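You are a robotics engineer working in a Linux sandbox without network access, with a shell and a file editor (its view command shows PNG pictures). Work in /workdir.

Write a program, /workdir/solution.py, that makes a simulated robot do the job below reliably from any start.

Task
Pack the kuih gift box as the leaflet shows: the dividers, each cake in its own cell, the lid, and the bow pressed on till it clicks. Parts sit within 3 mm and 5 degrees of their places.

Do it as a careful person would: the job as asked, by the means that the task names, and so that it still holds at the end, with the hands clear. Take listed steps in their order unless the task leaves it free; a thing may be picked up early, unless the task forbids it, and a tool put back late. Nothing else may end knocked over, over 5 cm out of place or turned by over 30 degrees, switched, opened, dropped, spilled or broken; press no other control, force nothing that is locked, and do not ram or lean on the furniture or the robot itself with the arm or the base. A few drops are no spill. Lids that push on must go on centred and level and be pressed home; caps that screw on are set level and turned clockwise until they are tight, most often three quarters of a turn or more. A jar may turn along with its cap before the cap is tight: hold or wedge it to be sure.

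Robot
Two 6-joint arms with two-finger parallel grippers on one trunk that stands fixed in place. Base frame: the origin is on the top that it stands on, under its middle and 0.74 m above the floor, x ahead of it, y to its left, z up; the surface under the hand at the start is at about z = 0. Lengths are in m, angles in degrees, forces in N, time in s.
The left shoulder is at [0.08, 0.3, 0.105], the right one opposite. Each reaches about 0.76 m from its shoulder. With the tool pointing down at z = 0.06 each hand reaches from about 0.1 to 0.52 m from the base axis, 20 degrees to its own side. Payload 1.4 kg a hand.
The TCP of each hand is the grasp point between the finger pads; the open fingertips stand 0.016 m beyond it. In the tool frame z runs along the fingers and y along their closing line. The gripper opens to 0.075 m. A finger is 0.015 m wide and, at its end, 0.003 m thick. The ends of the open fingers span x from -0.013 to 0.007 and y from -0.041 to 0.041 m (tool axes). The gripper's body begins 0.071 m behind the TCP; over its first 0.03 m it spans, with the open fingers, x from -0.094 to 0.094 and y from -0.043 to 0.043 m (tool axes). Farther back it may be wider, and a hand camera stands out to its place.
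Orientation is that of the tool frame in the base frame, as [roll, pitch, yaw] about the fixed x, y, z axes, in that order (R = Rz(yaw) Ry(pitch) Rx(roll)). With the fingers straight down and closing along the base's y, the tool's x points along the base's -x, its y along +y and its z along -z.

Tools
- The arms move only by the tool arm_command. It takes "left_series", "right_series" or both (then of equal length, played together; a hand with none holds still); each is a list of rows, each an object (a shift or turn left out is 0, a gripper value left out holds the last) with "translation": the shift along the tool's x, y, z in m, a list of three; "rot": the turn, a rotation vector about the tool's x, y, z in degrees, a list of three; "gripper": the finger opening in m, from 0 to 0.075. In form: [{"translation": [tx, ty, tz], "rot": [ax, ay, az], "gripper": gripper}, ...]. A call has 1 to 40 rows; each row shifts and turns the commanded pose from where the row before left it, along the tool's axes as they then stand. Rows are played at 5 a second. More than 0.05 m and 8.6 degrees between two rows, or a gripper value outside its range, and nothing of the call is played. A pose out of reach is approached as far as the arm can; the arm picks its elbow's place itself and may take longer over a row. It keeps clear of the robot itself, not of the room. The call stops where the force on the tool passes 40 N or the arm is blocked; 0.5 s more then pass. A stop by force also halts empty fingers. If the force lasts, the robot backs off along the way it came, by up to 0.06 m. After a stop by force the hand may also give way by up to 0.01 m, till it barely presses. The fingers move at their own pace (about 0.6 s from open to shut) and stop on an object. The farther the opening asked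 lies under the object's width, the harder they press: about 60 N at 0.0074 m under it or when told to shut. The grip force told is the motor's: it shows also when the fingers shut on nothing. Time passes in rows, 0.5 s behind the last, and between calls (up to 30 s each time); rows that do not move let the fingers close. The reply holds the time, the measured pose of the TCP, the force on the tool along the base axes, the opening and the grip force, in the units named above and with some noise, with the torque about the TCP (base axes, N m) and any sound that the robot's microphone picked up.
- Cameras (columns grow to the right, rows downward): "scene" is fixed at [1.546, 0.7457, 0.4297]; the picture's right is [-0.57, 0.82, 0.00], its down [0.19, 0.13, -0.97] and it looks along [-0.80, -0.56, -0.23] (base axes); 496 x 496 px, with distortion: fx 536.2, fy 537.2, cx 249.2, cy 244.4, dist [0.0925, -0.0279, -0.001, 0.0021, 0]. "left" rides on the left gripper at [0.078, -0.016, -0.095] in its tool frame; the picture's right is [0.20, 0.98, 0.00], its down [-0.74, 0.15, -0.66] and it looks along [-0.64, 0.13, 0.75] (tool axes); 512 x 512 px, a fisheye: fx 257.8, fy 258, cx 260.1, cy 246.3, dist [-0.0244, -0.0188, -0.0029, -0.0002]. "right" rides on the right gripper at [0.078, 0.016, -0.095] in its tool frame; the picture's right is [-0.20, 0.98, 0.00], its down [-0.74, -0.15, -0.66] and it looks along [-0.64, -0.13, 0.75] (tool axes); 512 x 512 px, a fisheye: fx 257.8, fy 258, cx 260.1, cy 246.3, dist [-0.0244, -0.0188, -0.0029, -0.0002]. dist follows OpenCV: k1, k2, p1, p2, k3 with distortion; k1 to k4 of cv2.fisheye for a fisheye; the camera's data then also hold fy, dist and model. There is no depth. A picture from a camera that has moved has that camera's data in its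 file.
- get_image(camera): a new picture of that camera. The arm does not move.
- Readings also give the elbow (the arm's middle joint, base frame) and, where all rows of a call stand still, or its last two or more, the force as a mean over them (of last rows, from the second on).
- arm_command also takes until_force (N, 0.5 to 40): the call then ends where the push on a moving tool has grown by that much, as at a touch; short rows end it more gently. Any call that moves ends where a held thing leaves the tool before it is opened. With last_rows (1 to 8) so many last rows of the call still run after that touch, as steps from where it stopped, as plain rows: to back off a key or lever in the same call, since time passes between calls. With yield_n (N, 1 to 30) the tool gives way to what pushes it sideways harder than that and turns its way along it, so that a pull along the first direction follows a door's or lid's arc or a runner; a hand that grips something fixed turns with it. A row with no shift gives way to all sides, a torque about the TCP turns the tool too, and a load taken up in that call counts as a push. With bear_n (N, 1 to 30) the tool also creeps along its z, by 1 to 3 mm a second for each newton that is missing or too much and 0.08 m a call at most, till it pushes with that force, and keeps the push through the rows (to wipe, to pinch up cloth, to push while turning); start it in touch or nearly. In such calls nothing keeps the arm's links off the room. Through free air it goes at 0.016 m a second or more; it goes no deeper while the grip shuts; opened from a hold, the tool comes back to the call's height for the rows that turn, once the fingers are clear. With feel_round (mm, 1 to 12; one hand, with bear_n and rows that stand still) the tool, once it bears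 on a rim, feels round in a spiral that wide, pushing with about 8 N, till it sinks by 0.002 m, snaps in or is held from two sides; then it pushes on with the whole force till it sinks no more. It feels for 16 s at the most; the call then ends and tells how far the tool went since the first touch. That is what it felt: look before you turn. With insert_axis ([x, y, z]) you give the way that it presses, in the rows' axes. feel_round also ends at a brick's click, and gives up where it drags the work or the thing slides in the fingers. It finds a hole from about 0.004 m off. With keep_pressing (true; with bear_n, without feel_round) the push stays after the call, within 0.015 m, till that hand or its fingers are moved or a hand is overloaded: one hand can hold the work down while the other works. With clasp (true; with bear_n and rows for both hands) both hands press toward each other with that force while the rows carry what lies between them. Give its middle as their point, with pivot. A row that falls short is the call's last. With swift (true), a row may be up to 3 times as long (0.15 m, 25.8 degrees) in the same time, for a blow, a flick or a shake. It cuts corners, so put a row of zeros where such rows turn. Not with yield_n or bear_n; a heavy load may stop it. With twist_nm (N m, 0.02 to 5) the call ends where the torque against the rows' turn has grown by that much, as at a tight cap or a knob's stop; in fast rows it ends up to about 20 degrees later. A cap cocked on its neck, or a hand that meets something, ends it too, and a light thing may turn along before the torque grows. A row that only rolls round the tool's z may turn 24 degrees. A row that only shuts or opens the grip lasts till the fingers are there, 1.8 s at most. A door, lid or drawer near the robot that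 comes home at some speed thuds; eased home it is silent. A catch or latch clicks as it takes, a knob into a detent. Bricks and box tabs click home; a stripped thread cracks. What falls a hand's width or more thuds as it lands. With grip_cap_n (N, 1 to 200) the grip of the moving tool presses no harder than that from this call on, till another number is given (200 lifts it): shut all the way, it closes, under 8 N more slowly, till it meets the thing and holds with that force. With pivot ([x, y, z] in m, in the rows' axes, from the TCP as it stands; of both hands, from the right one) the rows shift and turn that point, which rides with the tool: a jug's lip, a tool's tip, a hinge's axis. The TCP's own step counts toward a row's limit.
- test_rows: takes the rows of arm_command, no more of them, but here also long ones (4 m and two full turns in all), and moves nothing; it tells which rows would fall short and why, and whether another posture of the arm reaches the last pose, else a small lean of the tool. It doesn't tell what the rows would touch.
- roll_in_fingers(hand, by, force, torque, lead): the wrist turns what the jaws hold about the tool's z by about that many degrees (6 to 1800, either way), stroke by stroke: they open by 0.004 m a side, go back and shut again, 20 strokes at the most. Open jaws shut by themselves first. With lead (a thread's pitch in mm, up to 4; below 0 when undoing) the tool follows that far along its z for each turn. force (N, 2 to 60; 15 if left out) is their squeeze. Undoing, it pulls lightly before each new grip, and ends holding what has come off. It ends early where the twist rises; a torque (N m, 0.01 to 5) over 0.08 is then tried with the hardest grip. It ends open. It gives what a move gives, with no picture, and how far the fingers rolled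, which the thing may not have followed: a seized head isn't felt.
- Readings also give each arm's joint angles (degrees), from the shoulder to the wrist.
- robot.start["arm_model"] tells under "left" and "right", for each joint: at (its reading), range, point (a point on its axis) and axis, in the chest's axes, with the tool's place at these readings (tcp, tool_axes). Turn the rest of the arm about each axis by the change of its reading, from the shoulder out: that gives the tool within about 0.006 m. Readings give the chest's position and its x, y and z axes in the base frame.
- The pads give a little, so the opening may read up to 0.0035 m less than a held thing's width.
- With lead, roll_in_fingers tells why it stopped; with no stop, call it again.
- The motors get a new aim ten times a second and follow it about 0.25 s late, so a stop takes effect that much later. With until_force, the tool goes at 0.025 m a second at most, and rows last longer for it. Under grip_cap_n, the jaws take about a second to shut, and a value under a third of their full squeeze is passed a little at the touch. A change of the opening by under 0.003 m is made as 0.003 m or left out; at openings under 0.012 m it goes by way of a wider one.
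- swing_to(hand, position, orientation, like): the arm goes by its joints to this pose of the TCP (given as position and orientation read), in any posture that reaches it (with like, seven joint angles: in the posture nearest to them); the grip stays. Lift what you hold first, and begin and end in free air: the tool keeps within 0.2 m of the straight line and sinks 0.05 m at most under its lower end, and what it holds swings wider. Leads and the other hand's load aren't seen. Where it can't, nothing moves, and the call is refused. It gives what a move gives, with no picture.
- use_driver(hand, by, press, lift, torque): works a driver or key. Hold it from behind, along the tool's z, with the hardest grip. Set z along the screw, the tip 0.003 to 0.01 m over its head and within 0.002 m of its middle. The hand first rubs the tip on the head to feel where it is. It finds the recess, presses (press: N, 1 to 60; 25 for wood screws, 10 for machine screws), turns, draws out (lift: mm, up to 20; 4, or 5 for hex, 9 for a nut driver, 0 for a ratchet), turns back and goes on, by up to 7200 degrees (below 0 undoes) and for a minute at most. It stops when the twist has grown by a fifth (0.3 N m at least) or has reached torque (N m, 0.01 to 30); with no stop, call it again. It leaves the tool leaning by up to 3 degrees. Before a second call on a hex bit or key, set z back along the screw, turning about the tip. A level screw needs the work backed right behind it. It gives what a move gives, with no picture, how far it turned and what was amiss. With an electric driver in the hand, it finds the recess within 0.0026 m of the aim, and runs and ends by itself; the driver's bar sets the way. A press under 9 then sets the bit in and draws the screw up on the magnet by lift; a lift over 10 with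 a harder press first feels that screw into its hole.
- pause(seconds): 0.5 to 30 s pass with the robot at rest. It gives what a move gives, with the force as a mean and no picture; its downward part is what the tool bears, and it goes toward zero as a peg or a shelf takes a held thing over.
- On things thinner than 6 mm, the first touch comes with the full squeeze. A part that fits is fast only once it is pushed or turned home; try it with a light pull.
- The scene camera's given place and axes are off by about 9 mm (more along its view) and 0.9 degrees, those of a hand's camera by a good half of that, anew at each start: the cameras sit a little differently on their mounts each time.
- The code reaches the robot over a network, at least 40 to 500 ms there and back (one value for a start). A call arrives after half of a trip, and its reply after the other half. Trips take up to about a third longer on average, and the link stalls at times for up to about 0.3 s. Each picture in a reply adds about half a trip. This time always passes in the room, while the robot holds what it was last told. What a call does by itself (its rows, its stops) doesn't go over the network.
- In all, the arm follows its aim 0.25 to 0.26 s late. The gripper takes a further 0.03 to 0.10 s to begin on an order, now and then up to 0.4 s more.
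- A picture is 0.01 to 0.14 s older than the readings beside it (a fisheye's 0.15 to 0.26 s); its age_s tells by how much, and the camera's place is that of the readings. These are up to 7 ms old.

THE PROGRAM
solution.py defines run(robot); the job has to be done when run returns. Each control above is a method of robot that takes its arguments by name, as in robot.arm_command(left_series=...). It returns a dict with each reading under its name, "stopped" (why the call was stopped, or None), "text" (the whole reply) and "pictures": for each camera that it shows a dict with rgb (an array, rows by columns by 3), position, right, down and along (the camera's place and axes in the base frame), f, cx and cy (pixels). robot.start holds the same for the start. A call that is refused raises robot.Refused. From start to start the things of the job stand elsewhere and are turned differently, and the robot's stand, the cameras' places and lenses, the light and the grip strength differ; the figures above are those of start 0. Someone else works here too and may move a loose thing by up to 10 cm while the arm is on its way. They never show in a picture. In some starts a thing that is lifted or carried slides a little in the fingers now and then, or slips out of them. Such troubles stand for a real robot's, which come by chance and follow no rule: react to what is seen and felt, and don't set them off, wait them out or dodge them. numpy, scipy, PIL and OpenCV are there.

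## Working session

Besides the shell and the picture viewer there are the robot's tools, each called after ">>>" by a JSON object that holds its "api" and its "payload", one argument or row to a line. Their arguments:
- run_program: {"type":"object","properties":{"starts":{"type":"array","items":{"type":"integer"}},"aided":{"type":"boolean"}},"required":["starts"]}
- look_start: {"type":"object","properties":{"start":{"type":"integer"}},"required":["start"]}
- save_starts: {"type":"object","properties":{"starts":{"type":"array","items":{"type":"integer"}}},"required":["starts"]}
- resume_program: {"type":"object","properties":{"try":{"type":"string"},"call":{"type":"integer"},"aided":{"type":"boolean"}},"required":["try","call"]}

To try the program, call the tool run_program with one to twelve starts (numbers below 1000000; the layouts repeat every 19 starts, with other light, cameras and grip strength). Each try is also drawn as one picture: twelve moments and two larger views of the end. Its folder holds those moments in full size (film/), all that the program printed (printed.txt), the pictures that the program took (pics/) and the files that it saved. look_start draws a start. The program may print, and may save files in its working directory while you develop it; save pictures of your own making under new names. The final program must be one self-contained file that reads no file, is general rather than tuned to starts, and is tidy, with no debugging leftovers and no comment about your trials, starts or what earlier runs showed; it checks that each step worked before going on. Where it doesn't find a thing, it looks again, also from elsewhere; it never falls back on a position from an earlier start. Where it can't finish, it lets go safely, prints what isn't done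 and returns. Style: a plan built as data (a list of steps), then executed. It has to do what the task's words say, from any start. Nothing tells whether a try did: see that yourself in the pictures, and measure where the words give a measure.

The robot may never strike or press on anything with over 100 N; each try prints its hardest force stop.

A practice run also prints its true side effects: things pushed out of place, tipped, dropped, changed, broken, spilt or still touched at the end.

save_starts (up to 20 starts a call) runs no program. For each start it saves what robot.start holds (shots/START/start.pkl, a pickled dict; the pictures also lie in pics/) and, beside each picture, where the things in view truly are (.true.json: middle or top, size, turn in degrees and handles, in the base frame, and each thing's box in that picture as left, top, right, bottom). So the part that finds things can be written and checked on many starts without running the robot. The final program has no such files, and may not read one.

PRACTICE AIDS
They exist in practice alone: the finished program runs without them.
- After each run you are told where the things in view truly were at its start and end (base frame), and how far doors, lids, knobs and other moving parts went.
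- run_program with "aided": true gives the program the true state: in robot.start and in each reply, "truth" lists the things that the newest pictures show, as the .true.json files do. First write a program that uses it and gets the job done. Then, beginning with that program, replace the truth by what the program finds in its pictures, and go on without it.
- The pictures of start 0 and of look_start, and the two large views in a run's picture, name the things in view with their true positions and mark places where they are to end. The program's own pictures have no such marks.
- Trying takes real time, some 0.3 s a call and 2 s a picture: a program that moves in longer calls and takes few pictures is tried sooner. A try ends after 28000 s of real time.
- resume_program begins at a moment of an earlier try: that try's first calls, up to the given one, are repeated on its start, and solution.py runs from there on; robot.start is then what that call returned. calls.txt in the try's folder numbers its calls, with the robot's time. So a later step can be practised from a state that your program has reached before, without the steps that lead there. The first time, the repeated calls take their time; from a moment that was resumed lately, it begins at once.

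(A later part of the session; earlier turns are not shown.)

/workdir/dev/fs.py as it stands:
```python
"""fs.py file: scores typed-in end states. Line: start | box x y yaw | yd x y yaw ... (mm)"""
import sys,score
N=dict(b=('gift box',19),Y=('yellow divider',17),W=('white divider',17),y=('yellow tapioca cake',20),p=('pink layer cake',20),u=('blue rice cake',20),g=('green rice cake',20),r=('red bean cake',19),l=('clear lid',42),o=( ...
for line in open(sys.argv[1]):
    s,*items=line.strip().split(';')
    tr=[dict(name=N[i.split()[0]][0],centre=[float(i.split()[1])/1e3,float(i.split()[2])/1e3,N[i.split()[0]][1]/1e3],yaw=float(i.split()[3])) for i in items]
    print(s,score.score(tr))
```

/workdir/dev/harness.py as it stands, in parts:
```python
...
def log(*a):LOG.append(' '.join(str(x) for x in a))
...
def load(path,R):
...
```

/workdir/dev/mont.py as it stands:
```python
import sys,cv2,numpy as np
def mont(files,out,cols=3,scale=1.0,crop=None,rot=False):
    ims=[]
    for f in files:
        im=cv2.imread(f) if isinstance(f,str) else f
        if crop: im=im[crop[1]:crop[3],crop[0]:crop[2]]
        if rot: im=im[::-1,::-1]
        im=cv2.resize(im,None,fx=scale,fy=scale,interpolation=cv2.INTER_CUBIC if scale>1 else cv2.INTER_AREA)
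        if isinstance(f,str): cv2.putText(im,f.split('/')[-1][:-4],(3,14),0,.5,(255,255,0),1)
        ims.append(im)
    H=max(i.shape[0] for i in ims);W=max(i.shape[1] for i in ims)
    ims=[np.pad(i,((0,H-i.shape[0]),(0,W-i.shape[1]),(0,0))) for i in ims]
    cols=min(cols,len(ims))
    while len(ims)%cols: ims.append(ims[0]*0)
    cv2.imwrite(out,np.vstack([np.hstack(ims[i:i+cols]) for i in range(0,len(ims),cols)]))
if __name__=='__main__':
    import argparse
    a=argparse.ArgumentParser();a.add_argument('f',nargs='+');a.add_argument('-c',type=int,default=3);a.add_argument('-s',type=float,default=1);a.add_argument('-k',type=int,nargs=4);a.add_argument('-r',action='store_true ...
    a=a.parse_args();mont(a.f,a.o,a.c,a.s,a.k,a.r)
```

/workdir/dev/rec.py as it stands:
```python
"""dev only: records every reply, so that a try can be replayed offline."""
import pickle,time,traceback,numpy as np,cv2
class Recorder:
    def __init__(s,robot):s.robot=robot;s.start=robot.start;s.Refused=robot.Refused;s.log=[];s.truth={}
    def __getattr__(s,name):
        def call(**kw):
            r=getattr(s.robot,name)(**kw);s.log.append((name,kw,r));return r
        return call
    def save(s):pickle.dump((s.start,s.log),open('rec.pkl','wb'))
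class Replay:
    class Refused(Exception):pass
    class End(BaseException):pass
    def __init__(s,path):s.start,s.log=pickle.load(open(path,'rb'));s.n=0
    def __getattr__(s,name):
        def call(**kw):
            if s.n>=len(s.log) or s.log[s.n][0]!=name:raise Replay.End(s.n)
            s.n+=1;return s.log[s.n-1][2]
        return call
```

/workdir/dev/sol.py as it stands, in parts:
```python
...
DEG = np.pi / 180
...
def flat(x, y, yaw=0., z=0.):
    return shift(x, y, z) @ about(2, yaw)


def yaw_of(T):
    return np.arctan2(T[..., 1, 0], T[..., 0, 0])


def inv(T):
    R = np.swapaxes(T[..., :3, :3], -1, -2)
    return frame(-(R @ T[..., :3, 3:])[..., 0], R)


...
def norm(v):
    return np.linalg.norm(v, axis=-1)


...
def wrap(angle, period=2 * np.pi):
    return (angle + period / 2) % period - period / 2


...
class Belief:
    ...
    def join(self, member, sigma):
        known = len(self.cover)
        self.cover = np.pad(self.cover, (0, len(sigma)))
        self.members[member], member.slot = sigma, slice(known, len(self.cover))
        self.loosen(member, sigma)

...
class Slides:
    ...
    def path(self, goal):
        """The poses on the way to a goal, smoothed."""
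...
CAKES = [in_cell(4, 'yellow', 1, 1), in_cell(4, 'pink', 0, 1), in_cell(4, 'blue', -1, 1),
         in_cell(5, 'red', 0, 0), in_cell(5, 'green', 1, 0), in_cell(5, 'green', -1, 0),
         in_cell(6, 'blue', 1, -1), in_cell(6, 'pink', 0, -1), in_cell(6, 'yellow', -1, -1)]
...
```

View /workdir/dev/v.png

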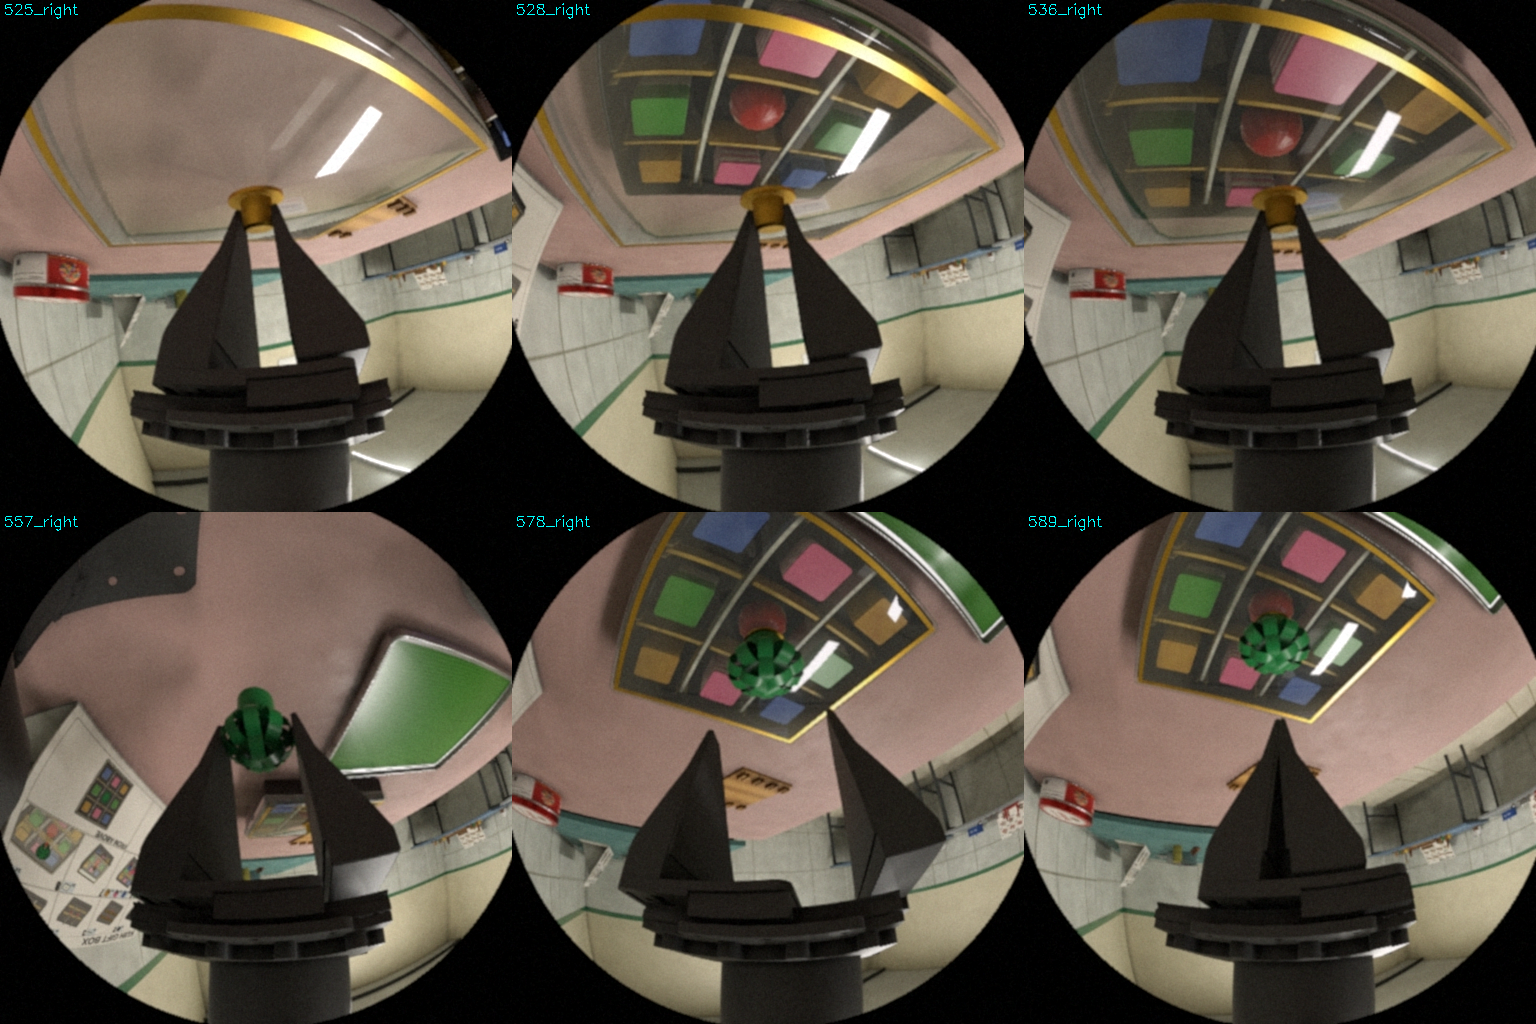

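```bash
cd /workdir/dev; cat acc.py; python3 acc.py '104_*' '100_*' '099_*' 2>&1 | tail -30
```

```text
from harness import *
import glob
D=[];T=[]
for run in sys.argv[1:]:
    R=Replay(f'{run}/rec.pkl')
    if not os.path.exists(f'{run}/ck_28.pkl'):continue
    W=load(f'{run}/ck_28.pkl',R);tr=R.log[-1][2]['truth'];del R
    box=[t for t in tr if t['name']=='gift box'][0]
    yaw=box['yaw']*DEG;yaw+=np.round((yaw_of(W.box.pose)-yaw)/(np.pi/2))*np.pi/2
    B=flat(*box['centre'][:2],yaw);E=[];Q=[];P_=[]
    for part in CAKES:
        c=[(inv(B)@np.r_[t['centre'],1])[:2]-part.place[:2,3] for t in tr if 'cake' in t['name']];c=min(c,key=norm)
        if norm(c)>.01:continue
        E.append((inv(W.box.pose)@W.packed[part].pose)[:2,3]-part.place[:2,3]);Q.append(c);P_.append(part.place[:2,3])
    E,Q,P_=map(np.array,(E,Q,P_));d=Q-E
    rot=(P_[:,0]*d[:,1]-P_[:,1]*d[:,0]).sum()/(P_**2).sum()
    rest=d-d.mean(0)-rot*P_[:,::-1]*[-1,1]
    print(run[-12:],'common',d.mean(0)*1e3,'rot %.2f'%(rot/DEG),'rest %.2f'%(rest.std()*1e3),'max est %.1f true %.1f'%(norm(E).max()*1e3,norm(Q).max()*1e3));D.append(np.r_[d.mean(0)*1e3,rot/DEG,rest.std()*1e3])
print(np.sqrt((np.array(D)**2).mean(0)).round(2).tolist())
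Traceback (most recent call last):
  File "/workdir/dev/acc.py", line 5, in <module>
    R=Replay(f'{run}/rec.pkl')
  File "/workdir/dev/rec.py", line 13, in __init__
    def __init__(s,path):s.start,s.log=pickle.load(open(path,'rb'));s.n=0
                                                   ~~~~^^^^^^^^^^^
FileNotFoundError: [Errno 2] No such file or directory: '104_*/rec.pkl'
```

```bash
cd /workdir/dev; cat > acc2.py <<'EOF'
"""true cake errors, with the box pose fitted from box + dividers (less rounding noise), against the believed ones"""
from harness import *
import glob
rows=[]
for run in sorted(sum([glob.glob('/workdir/runs/'+g) for g in sys.argv[1:]],[])):
    if not os.path.exists(f'{run}/ck_28.pkl') or not os.path.exists(f'{run}/rec.pkl'):continue
    R=Replay(f'{run}/rec.pkl');W=load(f'{run}/ck_28.pkl',R);tr=R.log[-1][2].get('truth');del R
    if not tr:continue
    box=[t for t in tr if t['name']=='gift box'];dv=[t for t in tr if 'divider' in t['name']]
    if not box or len(dv)<4:continue
    y0=yaw_of(W.box.pose);yaw=y0+np.mean([wrap(t['yaw']*DEG-y0,np.pi/2) for t in box+dv])
    c=(np.mean([t['centre'][:2] for t in dv],0)*2+box[0]['centre'][:2])/3
    B=flat(*c,yaw);out=[]
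    for k,part in enumerate(CAKES):
        q=min([(inv(B)@np.r_[t['centre'],1])[:2]-part.place[:2,3] for t in tr if 'cake' in t['name']],key=norm)
        if norm(q)>.01:continue
        e=(inv(W.box.pose)@W.packed[part].pose)[:2,3]-part.place[:2,3]
        rows.append((k,*q*1e3,*e*1e3));out.append('%.1f/%.1f'%(norm(q)*1e3,norm(e)*1e3))
    print(run[-12:],' '.join(out))
A=np.array(rows);np.save('acc2.npy',A)
for k,part in enumerate(CAKES):
    a=A[A[:,0]==k];q,e=a[:,1:3],a[:,3:5]
    print(k,part.kind,'true rms %.2f max %.1f | est rms %.2f | diff rms %.2f mean'%(np.sqrt((q**2).sum(1).mean()),norm(q).max(),np.sqrt((e**2).sum(1).mean()),np.sqrt(((q-e)**2).sum(1).mean())),(q-e).mean(0),q.mean(0))
print(np.percentile(norm(A[:,1:3]),[50,90,97,99,100]))
EOF
python3 acc2.py '104_*' '100_*' '099_*' 2>&1 | tail -42
```

```text
099_start151 0.8/0.4 1.5/1.4 0.5/0.2 1.2/1.0 1.4/0.7 0.8/0.5 1.2/1.0 1.3/0.7 0.7/0.9
099_start152 1.5/0.4 0.9/0.2 0.5/1.1 0.5/0.5 0.3/0.6 0.3/0.6 0.7/1.0 0.9/0.2 0.9/0.6
099_start153 1.9/1.2 1.6/1.1 1.8/1.1 0.7/0.7 0.4/0.6 1.0/0.5 0.9/0.4 1.2/0.9 1.1/0.9
099_start154 0.7/0.5 2.0/1.4 0.6/0.5 0.5/0.6 0.6/0.3 0.7/0.3 1.7/0.9 0.4/0.7 1.3/0.7
099_start155 0.9/0.6 1.3/1.2 1.0/0.2 0.2/0.7 0.7/0.4 1.7/0.8 0.9/0.6 0.9/1.2 1.7/0.8
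099_start156 0.4/0.6 0.4/0.6 0.4/0.7 0.4/0.1 0.4/0.5 1.6/1.3 0.4/0.4 0.7/0.5 0.9/1.3
099_start157 1.1/0.7 1.3/0.7 0.4/1.1 1.7/1.8 0.7/0.2 0.5/0.6 1.3/0.6 0.8/0.5 0.8/1.4
099_start158 0.7/0.4 0.3/0.1 1.6/1.5 0.4/0.3 0.9/0.8 1.1/0.4 0.2/0.9 1.1/0.6 1.2/0.6
100_start159 1.3/1.0 2.1/1.3 0.9/0.4 0.4/0.7 0.6/0.6 1.2/0.7 0.8/0.8 0.4/0.4 1.0/0.2
100_start160 0.8/0.1 1.9/0.8 0.9/0.5 0.8/0.2 0.6/0.4 1.9/0.7 1.6/1.1 1.1/0.7 1.7/0.4
100_start161 0.4/0.2 0.5/0.7 1.3/1.1 0.6/0.7 1.8/1.5 0.6/0.4 0.5/0.2 0.8/0.6 1.6/0.8
100_start162 0.1/1.3 0.7/1.1 1.0/0.3 0.2/0.8 1.4/1.1 0.6/0.1 1.1/0.8 0.3/0.8 0.6/0.5
100_start163 0.7/1.0 0.4/0.5 0.4/0.6 1.2/0.7 0.6/0.2 1.3/0.6 0.7/0.4 0.5/0.6 0.7/0.8
100_start164 0.4/0.4 1.4/1.3 0.9/0.9 0.7/1.1 0.5/0.5 0.8/0.9 1.1/0.7 1.0/1.0 2.0/1.2
100_start165 1.8/1.1 0.7/1.1 1.3/1.0 1.4/0.8 0.2/0.7 0.6/1.1 1.4/0.4 1.5/0.5 1.2/0.2
100_start166 1.1/0.9 1.4/0.5 0.7/0.5 0.2/1.0 1.5/1.2 1.9/1.2 1.1/1.0 1.1/0.5 1.5/1.0
100_start168 1.3/0.6 1.1/0.5 1.4/1.2 1.3/0.9 0.5/0.5 1.8/0.7 1.1/0.6 1.2/0.7 0.8/0.5
100_start169 0.7/0.2 1.1/1.0 0.9/0.9 0.4/0.5 1.6/1.3 0.9/0.3 1.1/0.7 0.8/0.6 1.3/0.7
100_start170 1.0/0.5 0.9/0.6 0.7/0.3 0.5/0.4 0.9/1.0 0.8/0.2 0.7/1.3 0.9/0.6 1.4/0.9
104_start160 2.5/1.5 1.1/0.7 0.6/0.3 2.1/1.2 1.6/0.7 1.6/1.0 1.4/1.0 0.9/0.5 0.5/0.9
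104_start161 0.9/0.7 1.3/1.0 0.6/0.5 0.3/0.7 0.7/0.6 0.6/0.6 0.7/0.6 0.6/0.7 0.8/0.6
104_start162 0.7/0.3 1.1/0.5 0.8/1.1 0.8/0.3 1.1/0.6 0.3/0.8 0.5/0.3 0.5/0.3 1.3/1.1
104_start177 0.7/0.5 0.1/1.4 0.8/0.9 0.4/0.3 0.7/0.3 1.2/1.3 0.8/1.2 0.5/1.0 1.2/0.2
104_start180 0.9/0.5 0.9/0.5 1.5/0.2 1.3/0.5 0.8/1.2 1.8/0.7 1.0/0.8 0.8/0.3 0.9/1.6
104_start181 0.7/1.1 1.2/0.5 0.4/0.4 1.2/1.5 0.2/0.2 1.8/1.4 0.4/0.8 0.6/0.1 1.9/1.4
104_start182 0.4/0.4 1.4/0.9 1.6/1.0 1.0/1.2 1.4/1.6 0.4/0.6 0.6/0.1 1.4/1.0 0.6/0.2
104_start183 1.9/1.2 1.9/1.2 0.4/0.6 0.8/0.6 0.6/0.6 1.2/0.7 1.3/0.8 0.4/0.5 1.4/1.1
104_start184 0.7/0.6 1.2/0.6 1.0/0.8 1.1/0.7 1.3/0.8 0.6/0.6 0.6/0.1 1.2/1.0 1.1/1.4
104_start185 1.9/1.1 2.5/1.4 1.0/0.7 0.6/0.9 0.8/0.6 0.7/0.6 0.8/0.4 0.7/0.7 1.7/1.4
0 yellow cake true rms 1.14 max 2.5 | est rms 0.77 | diff rms 0.66 mean [ 0.  -0.3] [ 0.1 -0.5]
1 pink cake true rms 1.30 max 2.5 | est rms 0.93 | diff rms 0.78 mean [ 0.1 -0.3] [-0.  -0.5]
2 blue cake true rms 0.98 max 1.8 | est rms 0.81 | diff rms 0.75 mean [ 0.2 -0.2] [ 0.  -0.2]
3 red cake true rms 0.92 max 2.1 | est rms 0.82 | diff rms 0.58 mean [ 0.  -0.1] [ 0.  -0.3]
4 green cake true rms 0.96 max 1.8 | est rms 0.79 | diff rms 0.53 mean [-0.1 -0.2] [-0.2 -0.2]
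5 green cake true rms 1.16 max 1.9 | est rms 0.77 | diff rms 0.85 mean [ 0.4 -0.2] [ 0.2 -0.4]
6 blue cake true rms 0.99 max 1.7 | est rms 0.76 | diff rms 0.64 mean [ 0.1 -0.1] [ 0.3 -0.1]
7 pink cake true rms 0.91 max 1.5 | est rms 0.68 | diff rms 0.66 mean [ 0.1 -0.2] [ 0.1 -0.2]
8 yellow cake true rms 1.22 max 2.0 | est rms 0.93 | diff rms 0.96 mean [ 0.5 -0.2] [ 0.2 -0.5]
[0.9 1.6 1.9 2.1 2.5]
```

>>> {"api": "run_program", "payload": {
  "starts": [202,203,204,205,206,207,208,209,212,215],
  "aided": false
}}

```text
start 202: the program ran to its end; ended at 954 s after 494 calls; force stops 0; side effects: none; picture: runs/106_start202/film.png
truly, at the start (base frame, m): gift box middle [0.525, 0.142, 0.019], turned 0.0 degrees; yellow divider middle [0.753, 0.171, 0.017], turned 177.0 degrees; yellow divider middle [0.751, 0.139, 0.017], turned 177.0 degrees; white divider middle [0.75, 0.107, 0.017], turned 177.0 degrees; white divider middle [0.748, 0.075, 0.017], turned 177.0 degrees; yellow tapioca cake middle [0.271, 0.001, 0.018], turned 167.0 degrees; pink layer cake middle [0.346, 0.056, 0.018], turned 174.0 degrees; blue rice cake middle [0.206, 0.01, 0.018], turned 170.0 degrees; green rice cake middle [0.337, -0.009, 0.018], turned 177.0 degrees; red bean cake middle [0.216, 0.076, 0.017], turned 173.0 degrees; green rice cake middle [0.327, -0.074, 0.018], turned 169.0 degrees; blue rice cake middle [0.196, -0.055, 0.018], turned 176.0 degrees; pink layer cake middle [0.281, 0.066, 0.018], turned 172.0 degrees; yellow tapioca cake middle [0.262, -0.065, 0.018], turned 168.0 degrees; clear lid middle [0.715, -0.147, 0.016], turned -73.0 degrees; ribbon bow middle [0.375, -0.218, 0.018], turned -71.0 degrees
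truly, at the end (base frame, m): gift box middle [0.337, 0.24, 0.019], turned 15.0 degrees; yellow divider middle [0.345, 0.211, 0.017], turned -165.0 degrees; yellow divider middle [0.33, 0.27, 0.017], turned -165.0 degrees; white divider middle [0.308, 0.232, 0.017], turned 105.0 degrees; white divider middle [0.367, 0.248, 0.017], turned 105.0 degrees; yellow tapioca cake middle [0.293, 0.166, 0.02], turned -165.0 degrees; pink layer cake middle [0.322, 0.299, 0.02], turned 105.0 degrees; blue rice cake middle [0.412, 0.197, 0.02], turned -75.0 degrees; green rice cake middle [0.279, 0.225, 0.02], turned -165.0 degrees; red bean cake middle [0.338, 0.24, 0.019], turned -162.0 degrees; green rice cake middle [0.396, 0.255, 0.02], turned -165.0 degrees; blue rice cake middle [0.262, 0.284, 0.02], turned -75.0 degrees; pink layer cake middle [0.352, 0.182, 0.02], turned 105.0 degrees; yellow tapioca cake middle [0.38, 0.315, 0.02], turned -75.0 degrees; clear lid middle [0.338, 0.242, 0.042], turned 15.0 degrees; ribbon bow middle [0.338, 0.242, 0.061], turned -22.0 degrees
Setback: the green cake does not sit right
The box is packed.

start 203: the program ran to its end; ended at 857 s after 489 calls; force stops 0; side effects: none; picture: runs/106_start203/film.png
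truly, at the start (base frame, m): gift box middle [0.491, 0.072, 0.019], turned -87.0 degrees; yellow divider middle [0.772, 0.148, 0.017], turned 158.0 degrees; yellow divider middle [0.76, 0.118, 0.017], turned 158.0 degrees; white divider middle [0.748, 0.088, 0.017], turned 158.0 degrees; white divider middle [0.736, 0.059, 0.017], turned 158.0 degrees; yellow tapioca cake middle [0.216, 0.031, 0.018], turned -175.0 degrees; pink layer cake middle [0.27, 0.108, 0.018], turned -168.0 degrees; blue rice cake middle [0.151, 0.02, 0.018], turned -172.0 degrees; green rice cake middle [0.281, 0.043, 0.018], turned -165.0 degrees; red bean cake middle [0.14, 0.085, 0.017], turned -169.0 degrees; green rice cake middle [0.292, -0.022, 0.018], turned -173.0 degrees; blue rice cake middle [0.162, -0.045, 0.018], turned -166.0 degrees; pink layer cake middle [0.205, 0.096, 0.018], turned -170.0 degrees; yellow tapioca cake middle [0.227, -0.034, 0.018], turned -174.0 degrees; clear lid middle [0.763, -0.252, 0.016], turned -174.0 degrees; ribbon bow middle [0.46, -0.148, 0.018], turned -77.0 degrees
truly, at the end (base frame, m): gift box middle [0.44, 0.131, 0.019], turned -71.0 degrees; yellow divider middle [0.45, 0.102, 0.017], turned -161.0 degrees; yellow divider middle [0.431, 0.16, 0.017], turned -161.0 degrees; white divider middle [0.412, 0.121, 0.017], turned 109.0 degrees; white divider middle [0.469, 0.14, 0.017], turned 109.0 degrees; yellow tapioca cake middle [0.402, 0.055, 0.02], turned -161.0 degrees; pink layer cake middle [0.46, 0.073, 0.02], turned -161.0 degrees; blue rice cake middle [0.362, 0.17, 0.02], turned -71.0 degrees; green rice cake middle [0.382, 0.112, 0.02], turned -71.0 degrees; red bean cake middle [0.44, 0.131, 0.019], turned -130.0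 degrees; green rice cake middle [0.498, 0.15, 0.02], turned -71.0 degrees; blue rice cake middle [0.518, 0.094, 0.02], turned -71.0 degrees; pink layer cake middle [0.421, 0.19, 0.02], turned -162.0 degrees; yellow tapioca cake middle [0.478, 0.209, 0.02], turned -71.0 degrees; clear lid middle [0.441, 0.132, 0.042], turned -161.0 degrees; ribbon bow middle [0.441, 0.132, 0.061], turned -50.0 degrees
The box is packed.

start 204: the program ran to its end; ended at 915 s after 451 calls; force stops 0; side effects: none; picture: runs/106_start204/film.png
truly, at the start (base frame, m): gift box middle [0.477, 0.005, 0.019], turned -86.0 degrees; yellow divider middle [0.68, 0.188, 0.017], turned -170.0 degrees; yellow divider middle [0.685, 0.156, 0.017], turned -170.0 degrees; white divider middle [0.691, 0.125, 0.017], turned -170.0 degrees; white divider middle [0.696, 0.093, 0.017], turned -170.0 degrees; yellow tapioca cake middle [0.227, -0.036, 0.018], turned 170.0 degrees; pink layer cake middle [0.298, 0.024, 0.018], turned 177.0 degrees; blue rice cake middle [0.161, -0.03, 0.018], turned 173.0 degrees; green rice cake middle [0.292, -0.042, 0.018], turned 180.0 degrees; red bean cake middle [0.167, 0.036, 0.017], turned 176.0 degrees; green rice cake middle [0.287, -0.108, 0.018], turned 172.0 degrees; blue rice cake middle [0.155, -0.096, 0.018], turned 179.0 degrees; pink layer cake middle [0.233, 0.03, 0.018], turned 175.0 degrees; yellow tapioca cake middle [0.221, -0.102, 0.018], turned 171.0 degrees; clear lid middle [0.803, -0.099, 0.016], turned -169.0 degrees; ribbon bow middle [0.376, -0.211, 0.018], turned 115.0 degrees
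truly, at the end (base frame, m): gift box middle [0.434, 0.192, 0.019], turned -72.0 degrees; yellow divider middle [0.463, 0.201, 0.017], turned 109.0 degrees; yellow divider middle [0.405, 0.182, 0.017], turned 108.0 degrees; white divider middle [0.425, 0.221, 0.017], turned -161.0 degrees; white divider middle [0.444, 0.163, 0.017], turned -162.0 degrees; yellow tapioca cake middle [0.51, 0.153, 0.02], turned -72.0 degrees; pink layer cake middle [0.492, 0.211, 0.02], turned -71.0 degrees; blue rice cake middle [0.472, 0.27, 0.02], turned -71.0 degrees; green rice cake middle [0.453, 0.135, 0.02], turned -161.0 degrees; red bean cake middle [0.435, 0.19, 0.019], turned -143.0 degrees; green rice cake middle [0.415, 0.251, 0.02], turned -161.0 degrees; blue rice cake middle [0.396, 0.114, 0.02], turned 109.0 degrees; pink layer cake middle [0.376, 0.173, 0.02], turned -71.0 degrees; yellow tapioca cake middle [0.357, 0.231, 0.02], turned -72.0 degrees; clear lid middle [0.435, 0.193, 0.042], turned -162.0 degrees; ribbon bow middle [0.435, 0.193, 0.061], turned 169.0 degrees
Setback: the red cake does not sit right
The box is packed.

start 205: the program ran to its end; ended at 1040 s after 481 calls; force stops 0; side effects: none; picture: runs/106_start205/film.png
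truly, at the start (base frame, m): gift box middle [0.526, 0.06, 0.019], turned 4.0 degrees; yellow divider middle [0.797, 0.199, 0.017], turned 141.0 degrees; yellow divider middle [0.777, 0.174, 0.017], turned 141.0 degrees; white divider middle [0.757, 0.149, 0.017], turned 141.0 degrees; white divider middle [0.736, 0.124, 0.017], turned 141.0 degrees; yellow tapioca cake middle [0.243, 0.053, 0.018], turned 142.0 degrees; pink layer cake middle [0.334, 0.073, 0.018], turned 149.0 degrees; blue rice cake middle [0.187, 0.089, 0.018], turned 145.0 degrees; green rice cake middle [0.298, 0.017, 0.018], turned 152.0 degrees; red bean cake middle [0.223, 0.144, 0.017], turned 148.0 degrees; green rice cake middle [0.263, -0.038, 0.018], turned 144.0 degrees; blue rice cake middle [0.152, 0.033, 0.018], turned 151.0 degrees; pink layer cake middle [0.278, 0.109, 0.018], turned 147.0 degrees; yellow tapioca cake middle [0.207, -0.003, 0.018], turned 143.0 degrees; clear lid middle [0.73, -0.203, 0.016], turned -21.0 degrees; ribbon bow middle [0.398, -0.215, 0.018], turned -54.0 degrees
truly, at the end (base frame, m): gift box middle [0.463, -0.031, 0.019], turned -40.0 degrees; yellow divider middle [0.486, -0.051, 0.017], turned 50.0 degrees; yellow divider middle [0.44, -0.011, 0.017], turned 50.0 degrees; white divider middle [0.483, -0.008, 0.017], turned 140.0 degrees; white divider middle [0.443, -0.055, 0.017], turned 140.0 degrees; yellow tapioca cake middle [0.455, 0.055, 0.02], turned 140.0 degrees; pink layer cake middle [0.509, -0.069, 0.02], turned 140.0 degrees; blue rice cake middle [0.376, -0.038, 0.02], turned 140.0 degrees; green rice cake middle [0.502, 0.016, 0.02], turned 140.0 degrees; red bean cake middle [0.464, -0.031, 0.019], turned 123.0 degrees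; green rice cake middle [0.423, -0.078, 0.02], turned 140.0 degrees; blue rice cake middle [0.549, -0.023, 0.02], turned -130.0 degrees; pink layer cake middle [0.417, 0.008, 0.02], turned 140.0 degrees; yellow tapioca cake middle [0.469, -0.116, 0.02], turned 139.0 degrees; clear lid middle [0.465, -0.03, 0.042], turned -40.0 degrees; ribbon bow middle [0.465, -0.03, 0.061], turned -28.0 degrees
Setback: the lid is not where it was
Setback: the arm was stopped on its way
The box is packed.

start 206: the program ran to its end; ended at 825 s after 449 calls; force stops 0; side effects: none; picture: runs/106_start206/film.png
truly, at the start (base frame, m): gift box middle [0.477, -0.059, 0.019], turned -121.0 degrees; yellow divider middle [0.169, -0.052, 0.017], turned -41.0 degrees; yellow divider middle [0.19, -0.028, 0.017], turned -41.0 degrees; white divider middle [0.211, -0.004, 0.017], turned -41.0 degrees; white divider middle [0.232, 0.02, 0.017], turned -41.0 degrees; yellow tapioca cake middle [0.541, -0.412, 0.018], turned -32.0 degrees; pink layer cake middle [0.452, -0.44, 0.018], turned -25.0 degrees; blue rice cake middle [0.599, -0.443, 0.018], turned -29.0 degrees; green rice cake middle [0.482, -0.382, 0.018], turned -22.0 degrees; red bean cake middle [0.569, -0.501, 0.017], turned -26.0 degrees; green rice cake middle [0.512, -0.323, 0.018], turned -30.0 degrees; blue rice cake middle [0.63, -0.384, 0.018], turned -23.0 degrees; pink layer cake middle [0.51, -0.471, 0.018], turned -27.0 degrees; yellow tapioca cake middle [0.571, -0.354, 0.018], turned -31.0 degrees; clear lid middle [0.326, 0.158, 0.016], turned 117.0 degrees; ribbon bow middle [0.328, -0.223, 0.018], turned -134.0 degrees
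truly, at the end (base frame, m): gift box middle [0.478, -0.059, 0.019], turned -121.0 degrees; yellow divider middle [0.463, -0.085, 0.017], turned 149.0 degrees; yellow divider middle [0.494, -0.032, 0.017], turned 149.0 degrees; white divider middle [0.452, -0.043, 0.017], turned -121.0 degrees; white divider middle [0.505, -0.074, 0.017], turned -121.0 degrees; yellow tapioca cake middle [0.395, -0.08, 0.02], turned 60.0 degrees; pink layer cake middle [0.447, -0.111, 0.02], turned 59.0 degrees; blue rice cake middle [0.499, -0.141, 0.02], turned 59.0 degrees; green rice cake middle [0.426, -0.027, 0.02], turned -30.0 degrees; red bean cake middle [0.477, -0.058, 0.019], turned 60.0 degrees; green rice cake middle [0.53, -0.089, 0.02], turned -30.0 degrees; blue rice cake middle [0.456, 0.026, 0.02], turned 59.0 degrees; pink layer cake middle [0.509, -0.006, 0.02], turned 59.0 degrees; yellow tapioca cake middle [0.56, -0.036, 0.02], turned 60.0 degrees; clear lid middle [0.479, -0.058, 0.042], turned 59.0 degrees; ribbon bow middle [0.479, -0.058, 0.061], turned -128.0 degrees
The box is packed.

start 207: the program ran to its end; ended at 982 s after 476 calls; force stops 0; side effects: none; picture: runs/106_start207/film.png
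truly, at the start (base frame, m): gift box middle [0.481, 0.041, 0.019], turned 111.0 degrees; yellow divider middle [0.76, 0.198, 0.017], turned 151.0 degrees; yellow divider middle [0.744, 0.17, 0.017], turned 151.0 degrees; white divider middle [0.729, 0.142, 0.017], turned 151.0 degrees; white divider middle [0.713, 0.114, 0.017], turned 151.0 degrees; yellow tapioca cake middle [0.222, -0.092, 0.018], turned 173.0 degrees; pink layer cake middle [0.29, -0.028, 0.018], turned -180.0 degrees; blue rice cake middle [0.156, -0.09, 0.018], turned 176.0 degrees; green rice cake middle [0.288, -0.094, 0.018], turned -177.0 degrees; red bean cake middle [0.158, -0.024, 0.017], turned 179.0 degrees; green rice cake middle [0.286, -0.16, 0.018], turned 175.0 degrees; blue rice cake middle [0.154, -0.156, 0.018], turned -178.0 degrees; pink layer cake middle [0.224, -0.026, 0.018], turned 178.0 degrees; yellow tapioca cake middle [0.22, -0.158, 0.018], turned 174.0 degrees; clear lid middle [0.768, -0.083, 0.016], turned 175.0 degrees; ribbon bow middle [0.423, -0.171, 0.018], turned -74.0 degrees
truly, at the end (base frame, m): gift box middle [0.419, 0.096, 0.019], turned 114.0 degrees; yellow divider middle [0.407, 0.123, 0.017], turned -157.0 degrees; yellow divider middle [0.432, 0.068, 0.017], turned -157.0 degrees; white divider middle [0.447, 0.108, 0.017], turned 114.0 degrees; white divider middle [0.391, 0.084, 0.017], turned 113.0 degrees; yellow tapioca cake middle [0.388, 0.015, 0.02], turned 113.0 degrees; pink layer cake middle [0.395, 0.151, 0.02], turned -156.0 degrees; blue rice cake middle [0.499, 0.064, 0.02], turned -156.0 degrees; green rice cake middle [0.365, 0.071, 0.02], turned -67.0 degrees; red bean cake middle [0.42, 0.096, 0.019], turned -130.0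 degrees; green rice cake middle [0.475, 0.121, 0.02], turned -66.0 degrees; blue rice cake middle [0.34, 0.128, 0.02], turned -157.0 degrees; pink layer cake middle [0.445, 0.04, 0.02], turned -156.0 degrees; yellow tapioca cake middle [0.451, 0.176, 0.02], turned -66.0 degrees; clear lid middle [0.42, 0.097, 0.042], turned -156.0 degrees; ribbon bow middle [0.42, 0.097, 0.061], turned -42.0 degrees
Setback: the yellow divider is not seen
The box is packed.

start 208: the program ran to its end; ended at 690 s after 401 calls; force stops 0; side effects: none; picture: runs/106_start208/film.png
truly, at the start (base frame, m): gift box middle [0.323, 0.225, 0.019], turned -36.0 degrees; yellow divider middle [0.49, 0.395, 0.017], turned -148.0 degrees; yellow divider middle [0.507, 0.367, 0.017], turned -148.0 degrees; white divider middle [0.524, 0.34, 0.017], turned -148.0 degrees; white divider middle [0.54, 0.313, 0.017], turned -148.0 degrees; yellow tapioca cake middle [0.247, -0.076, 0.018], turned -136.0 degrees; pink layer cake middle [0.241, 0.017, 0.018], turned -129.0 degrees; blue rice cake middle [0.204, -0.126, 0.018], turned -133.0 degrees; green rice cake middle [0.291, -0.026, 0.018], turned -126.0 degrees; red bean cake middle [0.154, -0.082, 0.017], turned -130.0 degrees; green rice cake middle [0.341, -0.07, 0.018], turned -134.0 degrees; blue rice cake middle [0.254, -0.169, 0.018], turned -127.0 degrees; pink layer cake middle [0.198, -0.033, 0.018], turned -131.0 degrees; yellow tapioca cake middle [0.297, -0.12, 0.018], turned -135.0 degrees; clear lid middle [0.745, 0.211, 0.016], turned 37.0 degrees; ribbon bow middle [0.447, 0.097, 0.018], turned -18.0 degrees
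truly, at the end (base frame, m): gift box middle [0.324, 0.225, 0.019], turned -36.0 degrees; yellow divider middle [0.306, 0.201, 0.017], turned 144.0 degrees; yellow divider middle [0.342, 0.25, 0.017], turned 144.0 degrees; white divider middle [0.3, 0.244, 0.017], turned -126.0 degrees; white divider middle [0.349, 0.208, 0.017], turned -126.0 degrees; yellow tapioca cake middle [0.239, 0.213, 0.02], turned -36.0 degrees; pink layer cake middle [0.287, 0.177, 0.02], turned -36.0 degrees; blue rice cake middle [0.336, 0.141, 0.02], turned -36.0 degrees; green rice cake middle [0.274, 0.262, 0.02], turned -126.0 degrees; red bean cake middle [0.325, 0.225, 0.019], turned -4.0 degrees; green rice cake middle [0.373, 0.19, 0.02], turned -126.0 degrees; blue rice cake middle [0.31, 0.31, 0.02], turned -126.0 degrees; pink layer cake middle [0.36, 0.275, 0.02], turned 54.0 degrees; yellow tapioca cake middle [0.408, 0.239, 0.02], turned -126.0 degrees; clear lid middle [0.325, 0.226, 0.042], turned 54.0 degrees; ribbon bow middle [0.325, 0.226, 0.061], turned -9.0 degrees
The box is packed.

start 209: the program ran to its end; ended at 992 s after 483 calls; force stops 0; side effects: none; picture: runs/106_start209/film.png
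truly, at the start (base frame, m): gift box middle [0.498, -0.01, 0.019], turned 57.0 degrees; yellow divider middle [0.761, 0.117, 0.017], turned 171.0 degrees; yellow divider middle [0.756, 0.085, 0.017], turned 171.0 degrees; white divider middle [0.751, 0.054, 0.017], turned 171.0 degrees; white divider middle [0.747, 0.022, 0.017], turned 171.0 degrees; yellow tapioca cake middle [0.202, 0.043, 0.018], turned 179.0 degrees; pink layer cake middle [0.263, 0.113, 0.018], turned -174.0 degrees; blue rice cake middle [0.136, 0.038, 0.018], turned -178.0 degrees; green rice cake middle [0.268, 0.048, 0.018], turned -171.0 degrees; red bean cake middle [0.131, 0.104, 0.017], turned -175.0 degrees; green rice cake middle [0.272, -0.018, 0.018], turned -179.0 degrees; blue rice cake middle [0.141, -0.028, 0.018], turned -172.0 degrees; pink layer cake middle [0.197, 0.109, 0.018], turned -176.0 degrees; yellow tapioca cake middle [0.207, -0.023, 0.018], turned -180.0 degrees; clear lid middle [0.78, -0.131, 0.016], turned -177.0 degrees; ribbon bow middle [0.137, -0.168, 0.018], turned -165.0 degrees
truly, at the end (base frame, m): gift box middle [0.433, -0.038, 0.019], turned 87.0 degrees; yellow divider middle [0.432, -0.069, 0.017], turned 177.0 degrees; yellow divider middle [0.435, -0.008, 0.017], turned 177.0 degrees; white divider middle [0.403, -0.037, 0.017], turned 87.0 degrees; white divider middle [0.464, -0.04, 0.017], turned 87.0 degrees; yellow tapioca cake middle [0.498, 0.019, 0.02], turned -93.0 degrees; pink layer cake middle [0.436, 0.022, 0.02], turned 177.0 degrees; blue rice cake middle [0.376, 0.027, 0.02], turned -3.0 degrees; green rice cake middle [0.372, -0.034, 0.02], turned -93.0 degrees; red bean cake middle [0.434, -0.039, 0.019], turned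 -123.0 degrees; green rice cake middle [0.494, -0.042, 0.02], turned 87.0 degrees; blue rice cake middle [0.492, -0.102, 0.02], turned 87.0 degrees; pink layer cake middle [0.431, -0.099, 0.02], turned 177.0 degrees; clear lid middle [0.435, -0.037, 0.042], turned 177.0 degrees; ribbon bow middle [0.435, -0.037, 0.061], turned -155.0 degrees; gift box leaflet middle [0.401, -0.375, 0.133], turned -172.0 degrees
The box is packed.

start 212: the program ran to its end; ended at 953 s after 500 calls; force stops 0; side effects: none; picture: runs/106_start212/film.png
truly, at the start (base frame, m): gift box middle [0.501, 0.19, 0.019], turned 25.0 degrees; yellow divider middle [0.781, 0.166, 0.017], turned 157.0 degrees; yellow divider middle [0.769, 0.137, 0.017], turned 157.0 degrees; white divider middle [0.756, 0.108, 0.017], turned 157.0 degrees; white divider middle [0.744, 0.078, 0.017], turned 157.0 degrees; yellow tapioca cake middle [0.206, -0.059, 0.018], turned 162.0 degrees; pink layer cake middle [0.285, -0.009, 0.018], turned 169.0 degrees; blue rice cake middle [0.142, -0.045, 0.018], turned 165.0 degrees; green rice cake middle [0.271, -0.074, 0.018], turned 172.0 degrees; red bean cake middle [0.156, 0.02, 0.017], turned 168.0 degrees; green rice cake middle [0.256, -0.138, 0.018], turned 164.0 degrees; blue rice cake middle [0.127, -0.109, 0.018], turned 171.0 degrees; pink layer cake middle [0.221, 0.005, 0.018], turned 167.0 degrees; yellow tapioca cake middle [0.192, -0.123, 0.018], turned 163.0 degrees; clear lid middle [0.763, -0.149, 0.016], turned 166.0 degrees; ribbon bow middle [0.555, -0.15, 0.018], turned 71.0 degrees
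truly, at the end (base frame, m): gift box middle [0.316, 0.146, 0.019], turned 71.0 degrees; yellow divider middle [0.288, 0.156, 0.017], turned -109.0 degrees; yellow divider middle [0.345, 0.136, 0.017], turned -109.0 degrees; white divider middle [0.307, 0.117, 0.017], turned 161.0 degrees; white divider middle [0.327, 0.175, 0.017], turned 161.0 degrees; yellow tapioca cake middle [0.353, 0.069, 0.02], turned -109.0 degrees; pink layer cake middle [0.258, 0.166, 0.02], turned 161.0 degrees; blue rice cake middle [0.394, 0.184, 0.02], turned -109.0 degrees; green rice cake middle [0.336, 0.204, 0.02], turned 160.0 degrees; red bean cake middle [0.316, 0.147, 0.019], turned 176.0 degrees; green rice cake middle [0.296, 0.089, 0.02], turned 161.0 degrees; blue rice cake middle [0.239, 0.109, 0.02], turned -109.0 degrees; pink layer cake middle [0.374, 0.127, 0.02], turned -109.0 degrees; yellow tapioca cake middle [0.278, 0.224, 0.02], turned -109.0 degrees; clear lid middle [0.316, 0.148, 0.042], turned -109.0 degrees; ribbon bow middle [0.316, 0.148, 0.061], turned 101.0 degrees
Setback: the bow is caught on its way down
The box is packed.

start 215: the program ran to its end; ended at 944 s after 447 calls; force stops 0; side effects: none; picture: runs/106_start215/film.png
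truly, at the start (base frame, m): gift box middle [0.563, -0.124, 0.019], turned -177.0 degrees; yellow divider middle [0.692, 0.124, 0.017], turned 172.0 degrees; yellow divider middle [0.688, 0.093, 0.017], turned 172.0 degrees; white divider middle [0.683, 0.061, 0.017], turned 172.0 degrees; white divider middle [0.678, 0.029, 0.017], turned 172.0 degrees; yellow tapioca cake middle [0.261, 0.004, 0.018], turned 160.0 degrees; pink layer cake middle [0.341, 0.051, 0.018], turned 167.0 degrees; blue rice cake middle [0.197, 0.021, 0.018], turned 163.0 degrees; green rice cake middle [0.324, -0.013, 0.018], turned 170.0 degrees; red bean cake middle [0.214, 0.085, 0.017], turned 166.0 degrees; green rice cake middle [0.307, -0.077, 0.018], turned 162.0 degrees; blue rice cake middle [0.18, -0.043, 0.018], turned 169.0 degrees; pink layer cake middle [0.278, 0.068, 0.018], turned 165.0 degrees; yellow tapioca cake middle [0.244, -0.06, 0.018], turned 161.0 degrees; clear lid middle [0.818, -0.207, 0.016], turned -146.0 degrees; ribbon bow middle [0.4, -0.191, 0.018], turned -79.0 degrees
truly, at the end (base frame, m): gift box middle [0.355, 0.217, 0.019], turned 166.0 degrees; yellow divider middle [0.385, 0.21, 0.017], turned 76.0 degrees; yellow divider middle [0.326, 0.225, 0.017], turned 76.0 degrees; white divider middle [0.348, 0.187, 0.017], turned 166.0 degrees; white divider middle [0.363, 0.246, 0.017], turned 166.0 degrees; yellow tapioca cake middle [0.399, 0.143, 0.02], turned 166.0 degrees; pink layer cake middle [0.295, 0.231, 0.02], turned 166.0 degrees; blue rice cake middle [0.429, 0.262, 0.02], turned -104.0 degrees; green rice cake middle [0.34, 0.157, 0.02], turned 76.0 degrees; red bean cake middle [0.354, 0.217, 0.019], turned -116.0 degrees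; green rice cake middle [0.369, 0.276, 0.02], turned -104.0 degrees; blue rice cake middle [0.281, 0.173, 0.02], turned -104.0 degrees; pink layer cake middle [0.414, 0.202, 0.02], turned 166.0 degrees; yellow tapioca cake middle [0.31, 0.291, 0.02], turned 166.0 degrees; clear lid middle [0.355, 0.218, 0.042], turned -104.0 degrees; ribbon bow middle [0.355, 0.218, 0.061], turned -44.0 degrees
Setback: the green cake does not sit right
The box is packed.
```

```bash
cd /workdir/dev; cat > e106.txt <<'EOF'
202;b 337 240 15;Y 345 211 -165;Y 330 270 -165;W 308 232 105;W 367 248 105;y 293 166 -165;p 322 299 105;u 412 197 -75;g 279 225 -165;r 338 240 0;g 396 255 -165;u 262 284 -75;p 352 182 105;y 380 315 -75;l 338 242 15;o 338 242 0
203;b 440 131 -71;Y 450 102 -161;Y 431 160 -161;W 412 121 109;W 469 140 109;y 402 55 -161;p 460 73 -161;u 362 170 -71;g 382 112 -71;r 440 131 0;g 498 150 -71;u 518 94 -71;p 421 190 -162;y 478 209 -71;l 441 132 -161;o 441 132 0
204;b 434 192 -72;Y 463 201 109;Y 405 182 108;W 425 221 -161;W 444 163 -162;y 510 153 -72;p 492 211 -71;u 472 270 -71;g 453 135 -161;r 435 190 0;g 415 251 -161;u 396 114 109;p 376 173 -71;y 357 231 -72;l 435 193 -162;o 435 193 0
205;b 463 -31 -40;Y 486 -51 50;Y 440 -11 50;W 483 -8 140;W 443 -55 140;y 455 55 140;p 509 -69 140;u 376 -38 140;g 502 16 140;r 464 -31 0;g 423 -78 140;u 549 -23 -130;p 417 8 140;y 469 -116 139;l 465 -30 -40;o 465 -30 0
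206;b 478 -59 -121;Y 463 -85 149;Y 494 -32 149;W 452 -43 -121;W 505 -74 -121;y 395 -80 60;p 447 -111 59;u 499 -141 59;g 426 -27 -30;r 477 -58 0;g 530 -89 -30;u 456 26 59;p 509 -6 59;y 560 -36 60;l 479 -58 59;o 479 -58 0
207;b 419 96 114;Y 407 123 -157;Y 432 68 -157;W 447 108 114;W 391 84 113;y 388 15 113;p 395 151 -156;u 499 64 -156;g 365 71 -67;r 420 96 0;g 475 121 -66;u 340 128 -157;p 445 40 -156;y 451 176 -66;l 420 97 -156;o 420 97 0
208;b 324 225 -36;Y 306 201 144;Y 342 250 144;W 300 244 -126;W 349 208 -126;y 239 213 -36;p 287 177 -36;u 336 141 -36;g 274 262 -126;r 325 225 0;g 373 190 -126;u 310 310 -126;p 360 275 54;y 408 239 -126;l 325 226 54;o 325 226 0
209;b 433 -38 87;Y 432 -69 177;Y 435 -8 177;W 403 -37 87;W 464 -40 87;y 498 19 -93;p 436 22 177;u 376 27 -3;g 372 -34 -93;r 434 -39 0;g 494 -42 87;u 492 -102 87;p 431 -99 177;l 435 -37 177;o 435 -37 0
212;b 316 146 71;Y 288 156 -109;Y 345 136 -109;W 307 117 161;W 327 175 161;y 353 69 -109;p 258 166 161;u 394 184 -109;g 336 204 160;r 316 147 0;g 296 89 161;u 239 109 -109;p 374 127 -109;y 278 224 -109;l 316 148 -109;o 316 148 0
215;b 355 217 166;Y 385 210 76;Y 326 225 76;W 348 187 166;W 363 246 166;y 399 143 166;p 295 231 166;u 429 262 -104;g 340 157 76;r 354 217 0;g 369 276 -104;u 281 173 -104;p 414 202 166;y 310 291 166;l 355 218 -104;o 355 218 0
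EOF
python3 fs.py e106.txt; for d in ../runs/105_start19[056] ../runs/106_start205; do echo $d; cat $d/printed.txt; grep -v -E " s (arm_command|get_image)$" $d/calls.txt | head; done; P=../runs/106_start209/pics; python3 mont.py $(ls $P/*.png | tail -12 | sed -n '1p;2p;12p') -c 3 -s 1
```

```text
202 SCORE 15 parts, worst cl 2.2 mm, yd 0 deg | 0.5 1.0 0.5 0.5 1.1 0.3 0.8 1.2 0.3 0.9 1.2 0.8 1.0 2.2 2.2
203 SCORE 15 parts, worst pc 1.6 mm, pc 1 deg | 0.2 0.9 0.8 0.9 1.5 0.5 0.4 1.6 1.3 0.9 0.9 0.9 0.0 1.4 1.4
204 SCORE 15 parts, worst rc 2.2 mm, yd 1 deg | 0.4 0.6 0.4 0.6 0.9 0.2 0.2 0.2 1.6 1.6 1.0 1.0 2.2 1.4 1.4
205 SCORE 15 parts, worst cl 2.2 mm, yc 1 deg | 0.5 0.5 0.5 0.7 0.5 1.8 1.4 0.8 1.2 0.5 0.3 0.8 1.0 2.2 2.2
206 SCORE 15 parts, worst yc 2.7 mm, yc 1 deg | 0.7 0.9 0.3 1.1 0.7 2.7 0.5 0.8 1.7 1.7 0.6 1.4 1.4 1.4 1.4
207 SCORE 15 parts, worst bc 1.9 mm, yd 1 deg | 1.0 0.6 0.4 0.4 0.5 1.2 1.1 1.2 1.2 1.9 1.7 0.3 1.0 1.4 1.4
208 SCORE 15 parts, worst bc 1.9 mm, yd 0 deg | 0.7 0.3 1.3 1.0 1.5 1.3 1.8 0.7 1.9 0.5 1.3 0.9 1.0 1.4 1.4
209 SCORE 14 parts, worst cl 2.2 mm, yd 0 deg | 0.8 0.6 0.8 0.7 1.1 0.9 1.2 1.1 1.3 0.8 0.8 1.4 2.2 2.2
212 SCORE 15 parts, worst cl 2.0 mm, gc 1 deg | 0.8 0.2 0.9 1.1 1.0 0.5 0.4 0.9 0.5 1.0 0.4 0.7 1.0 2.0 2.0
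215 SCORE 15 parts, worst pc 1.1 mm, yd 0 deg | 0.6 0.9 0.6 0.9 0.4 0.6 1.1 0.3 0.6 0.4 0.8 0.8 1.0 1.0 1.0
../runs/105_start190
Setback: the blue cake does not sit right
Setback: the red cake is not where it was
Setback: the hand was stopped
The box is packed.
../runs/105_start195
Setback: the hand was stopped
The box is packed.
../runs/105_start196
Setback: the hand was stopped
Setback: the hand was stopped
The box is packed.
../runs/106_start205
Setback: the lid is not where it was
Setback: the arm was stopped on its way
The box is packed.
```

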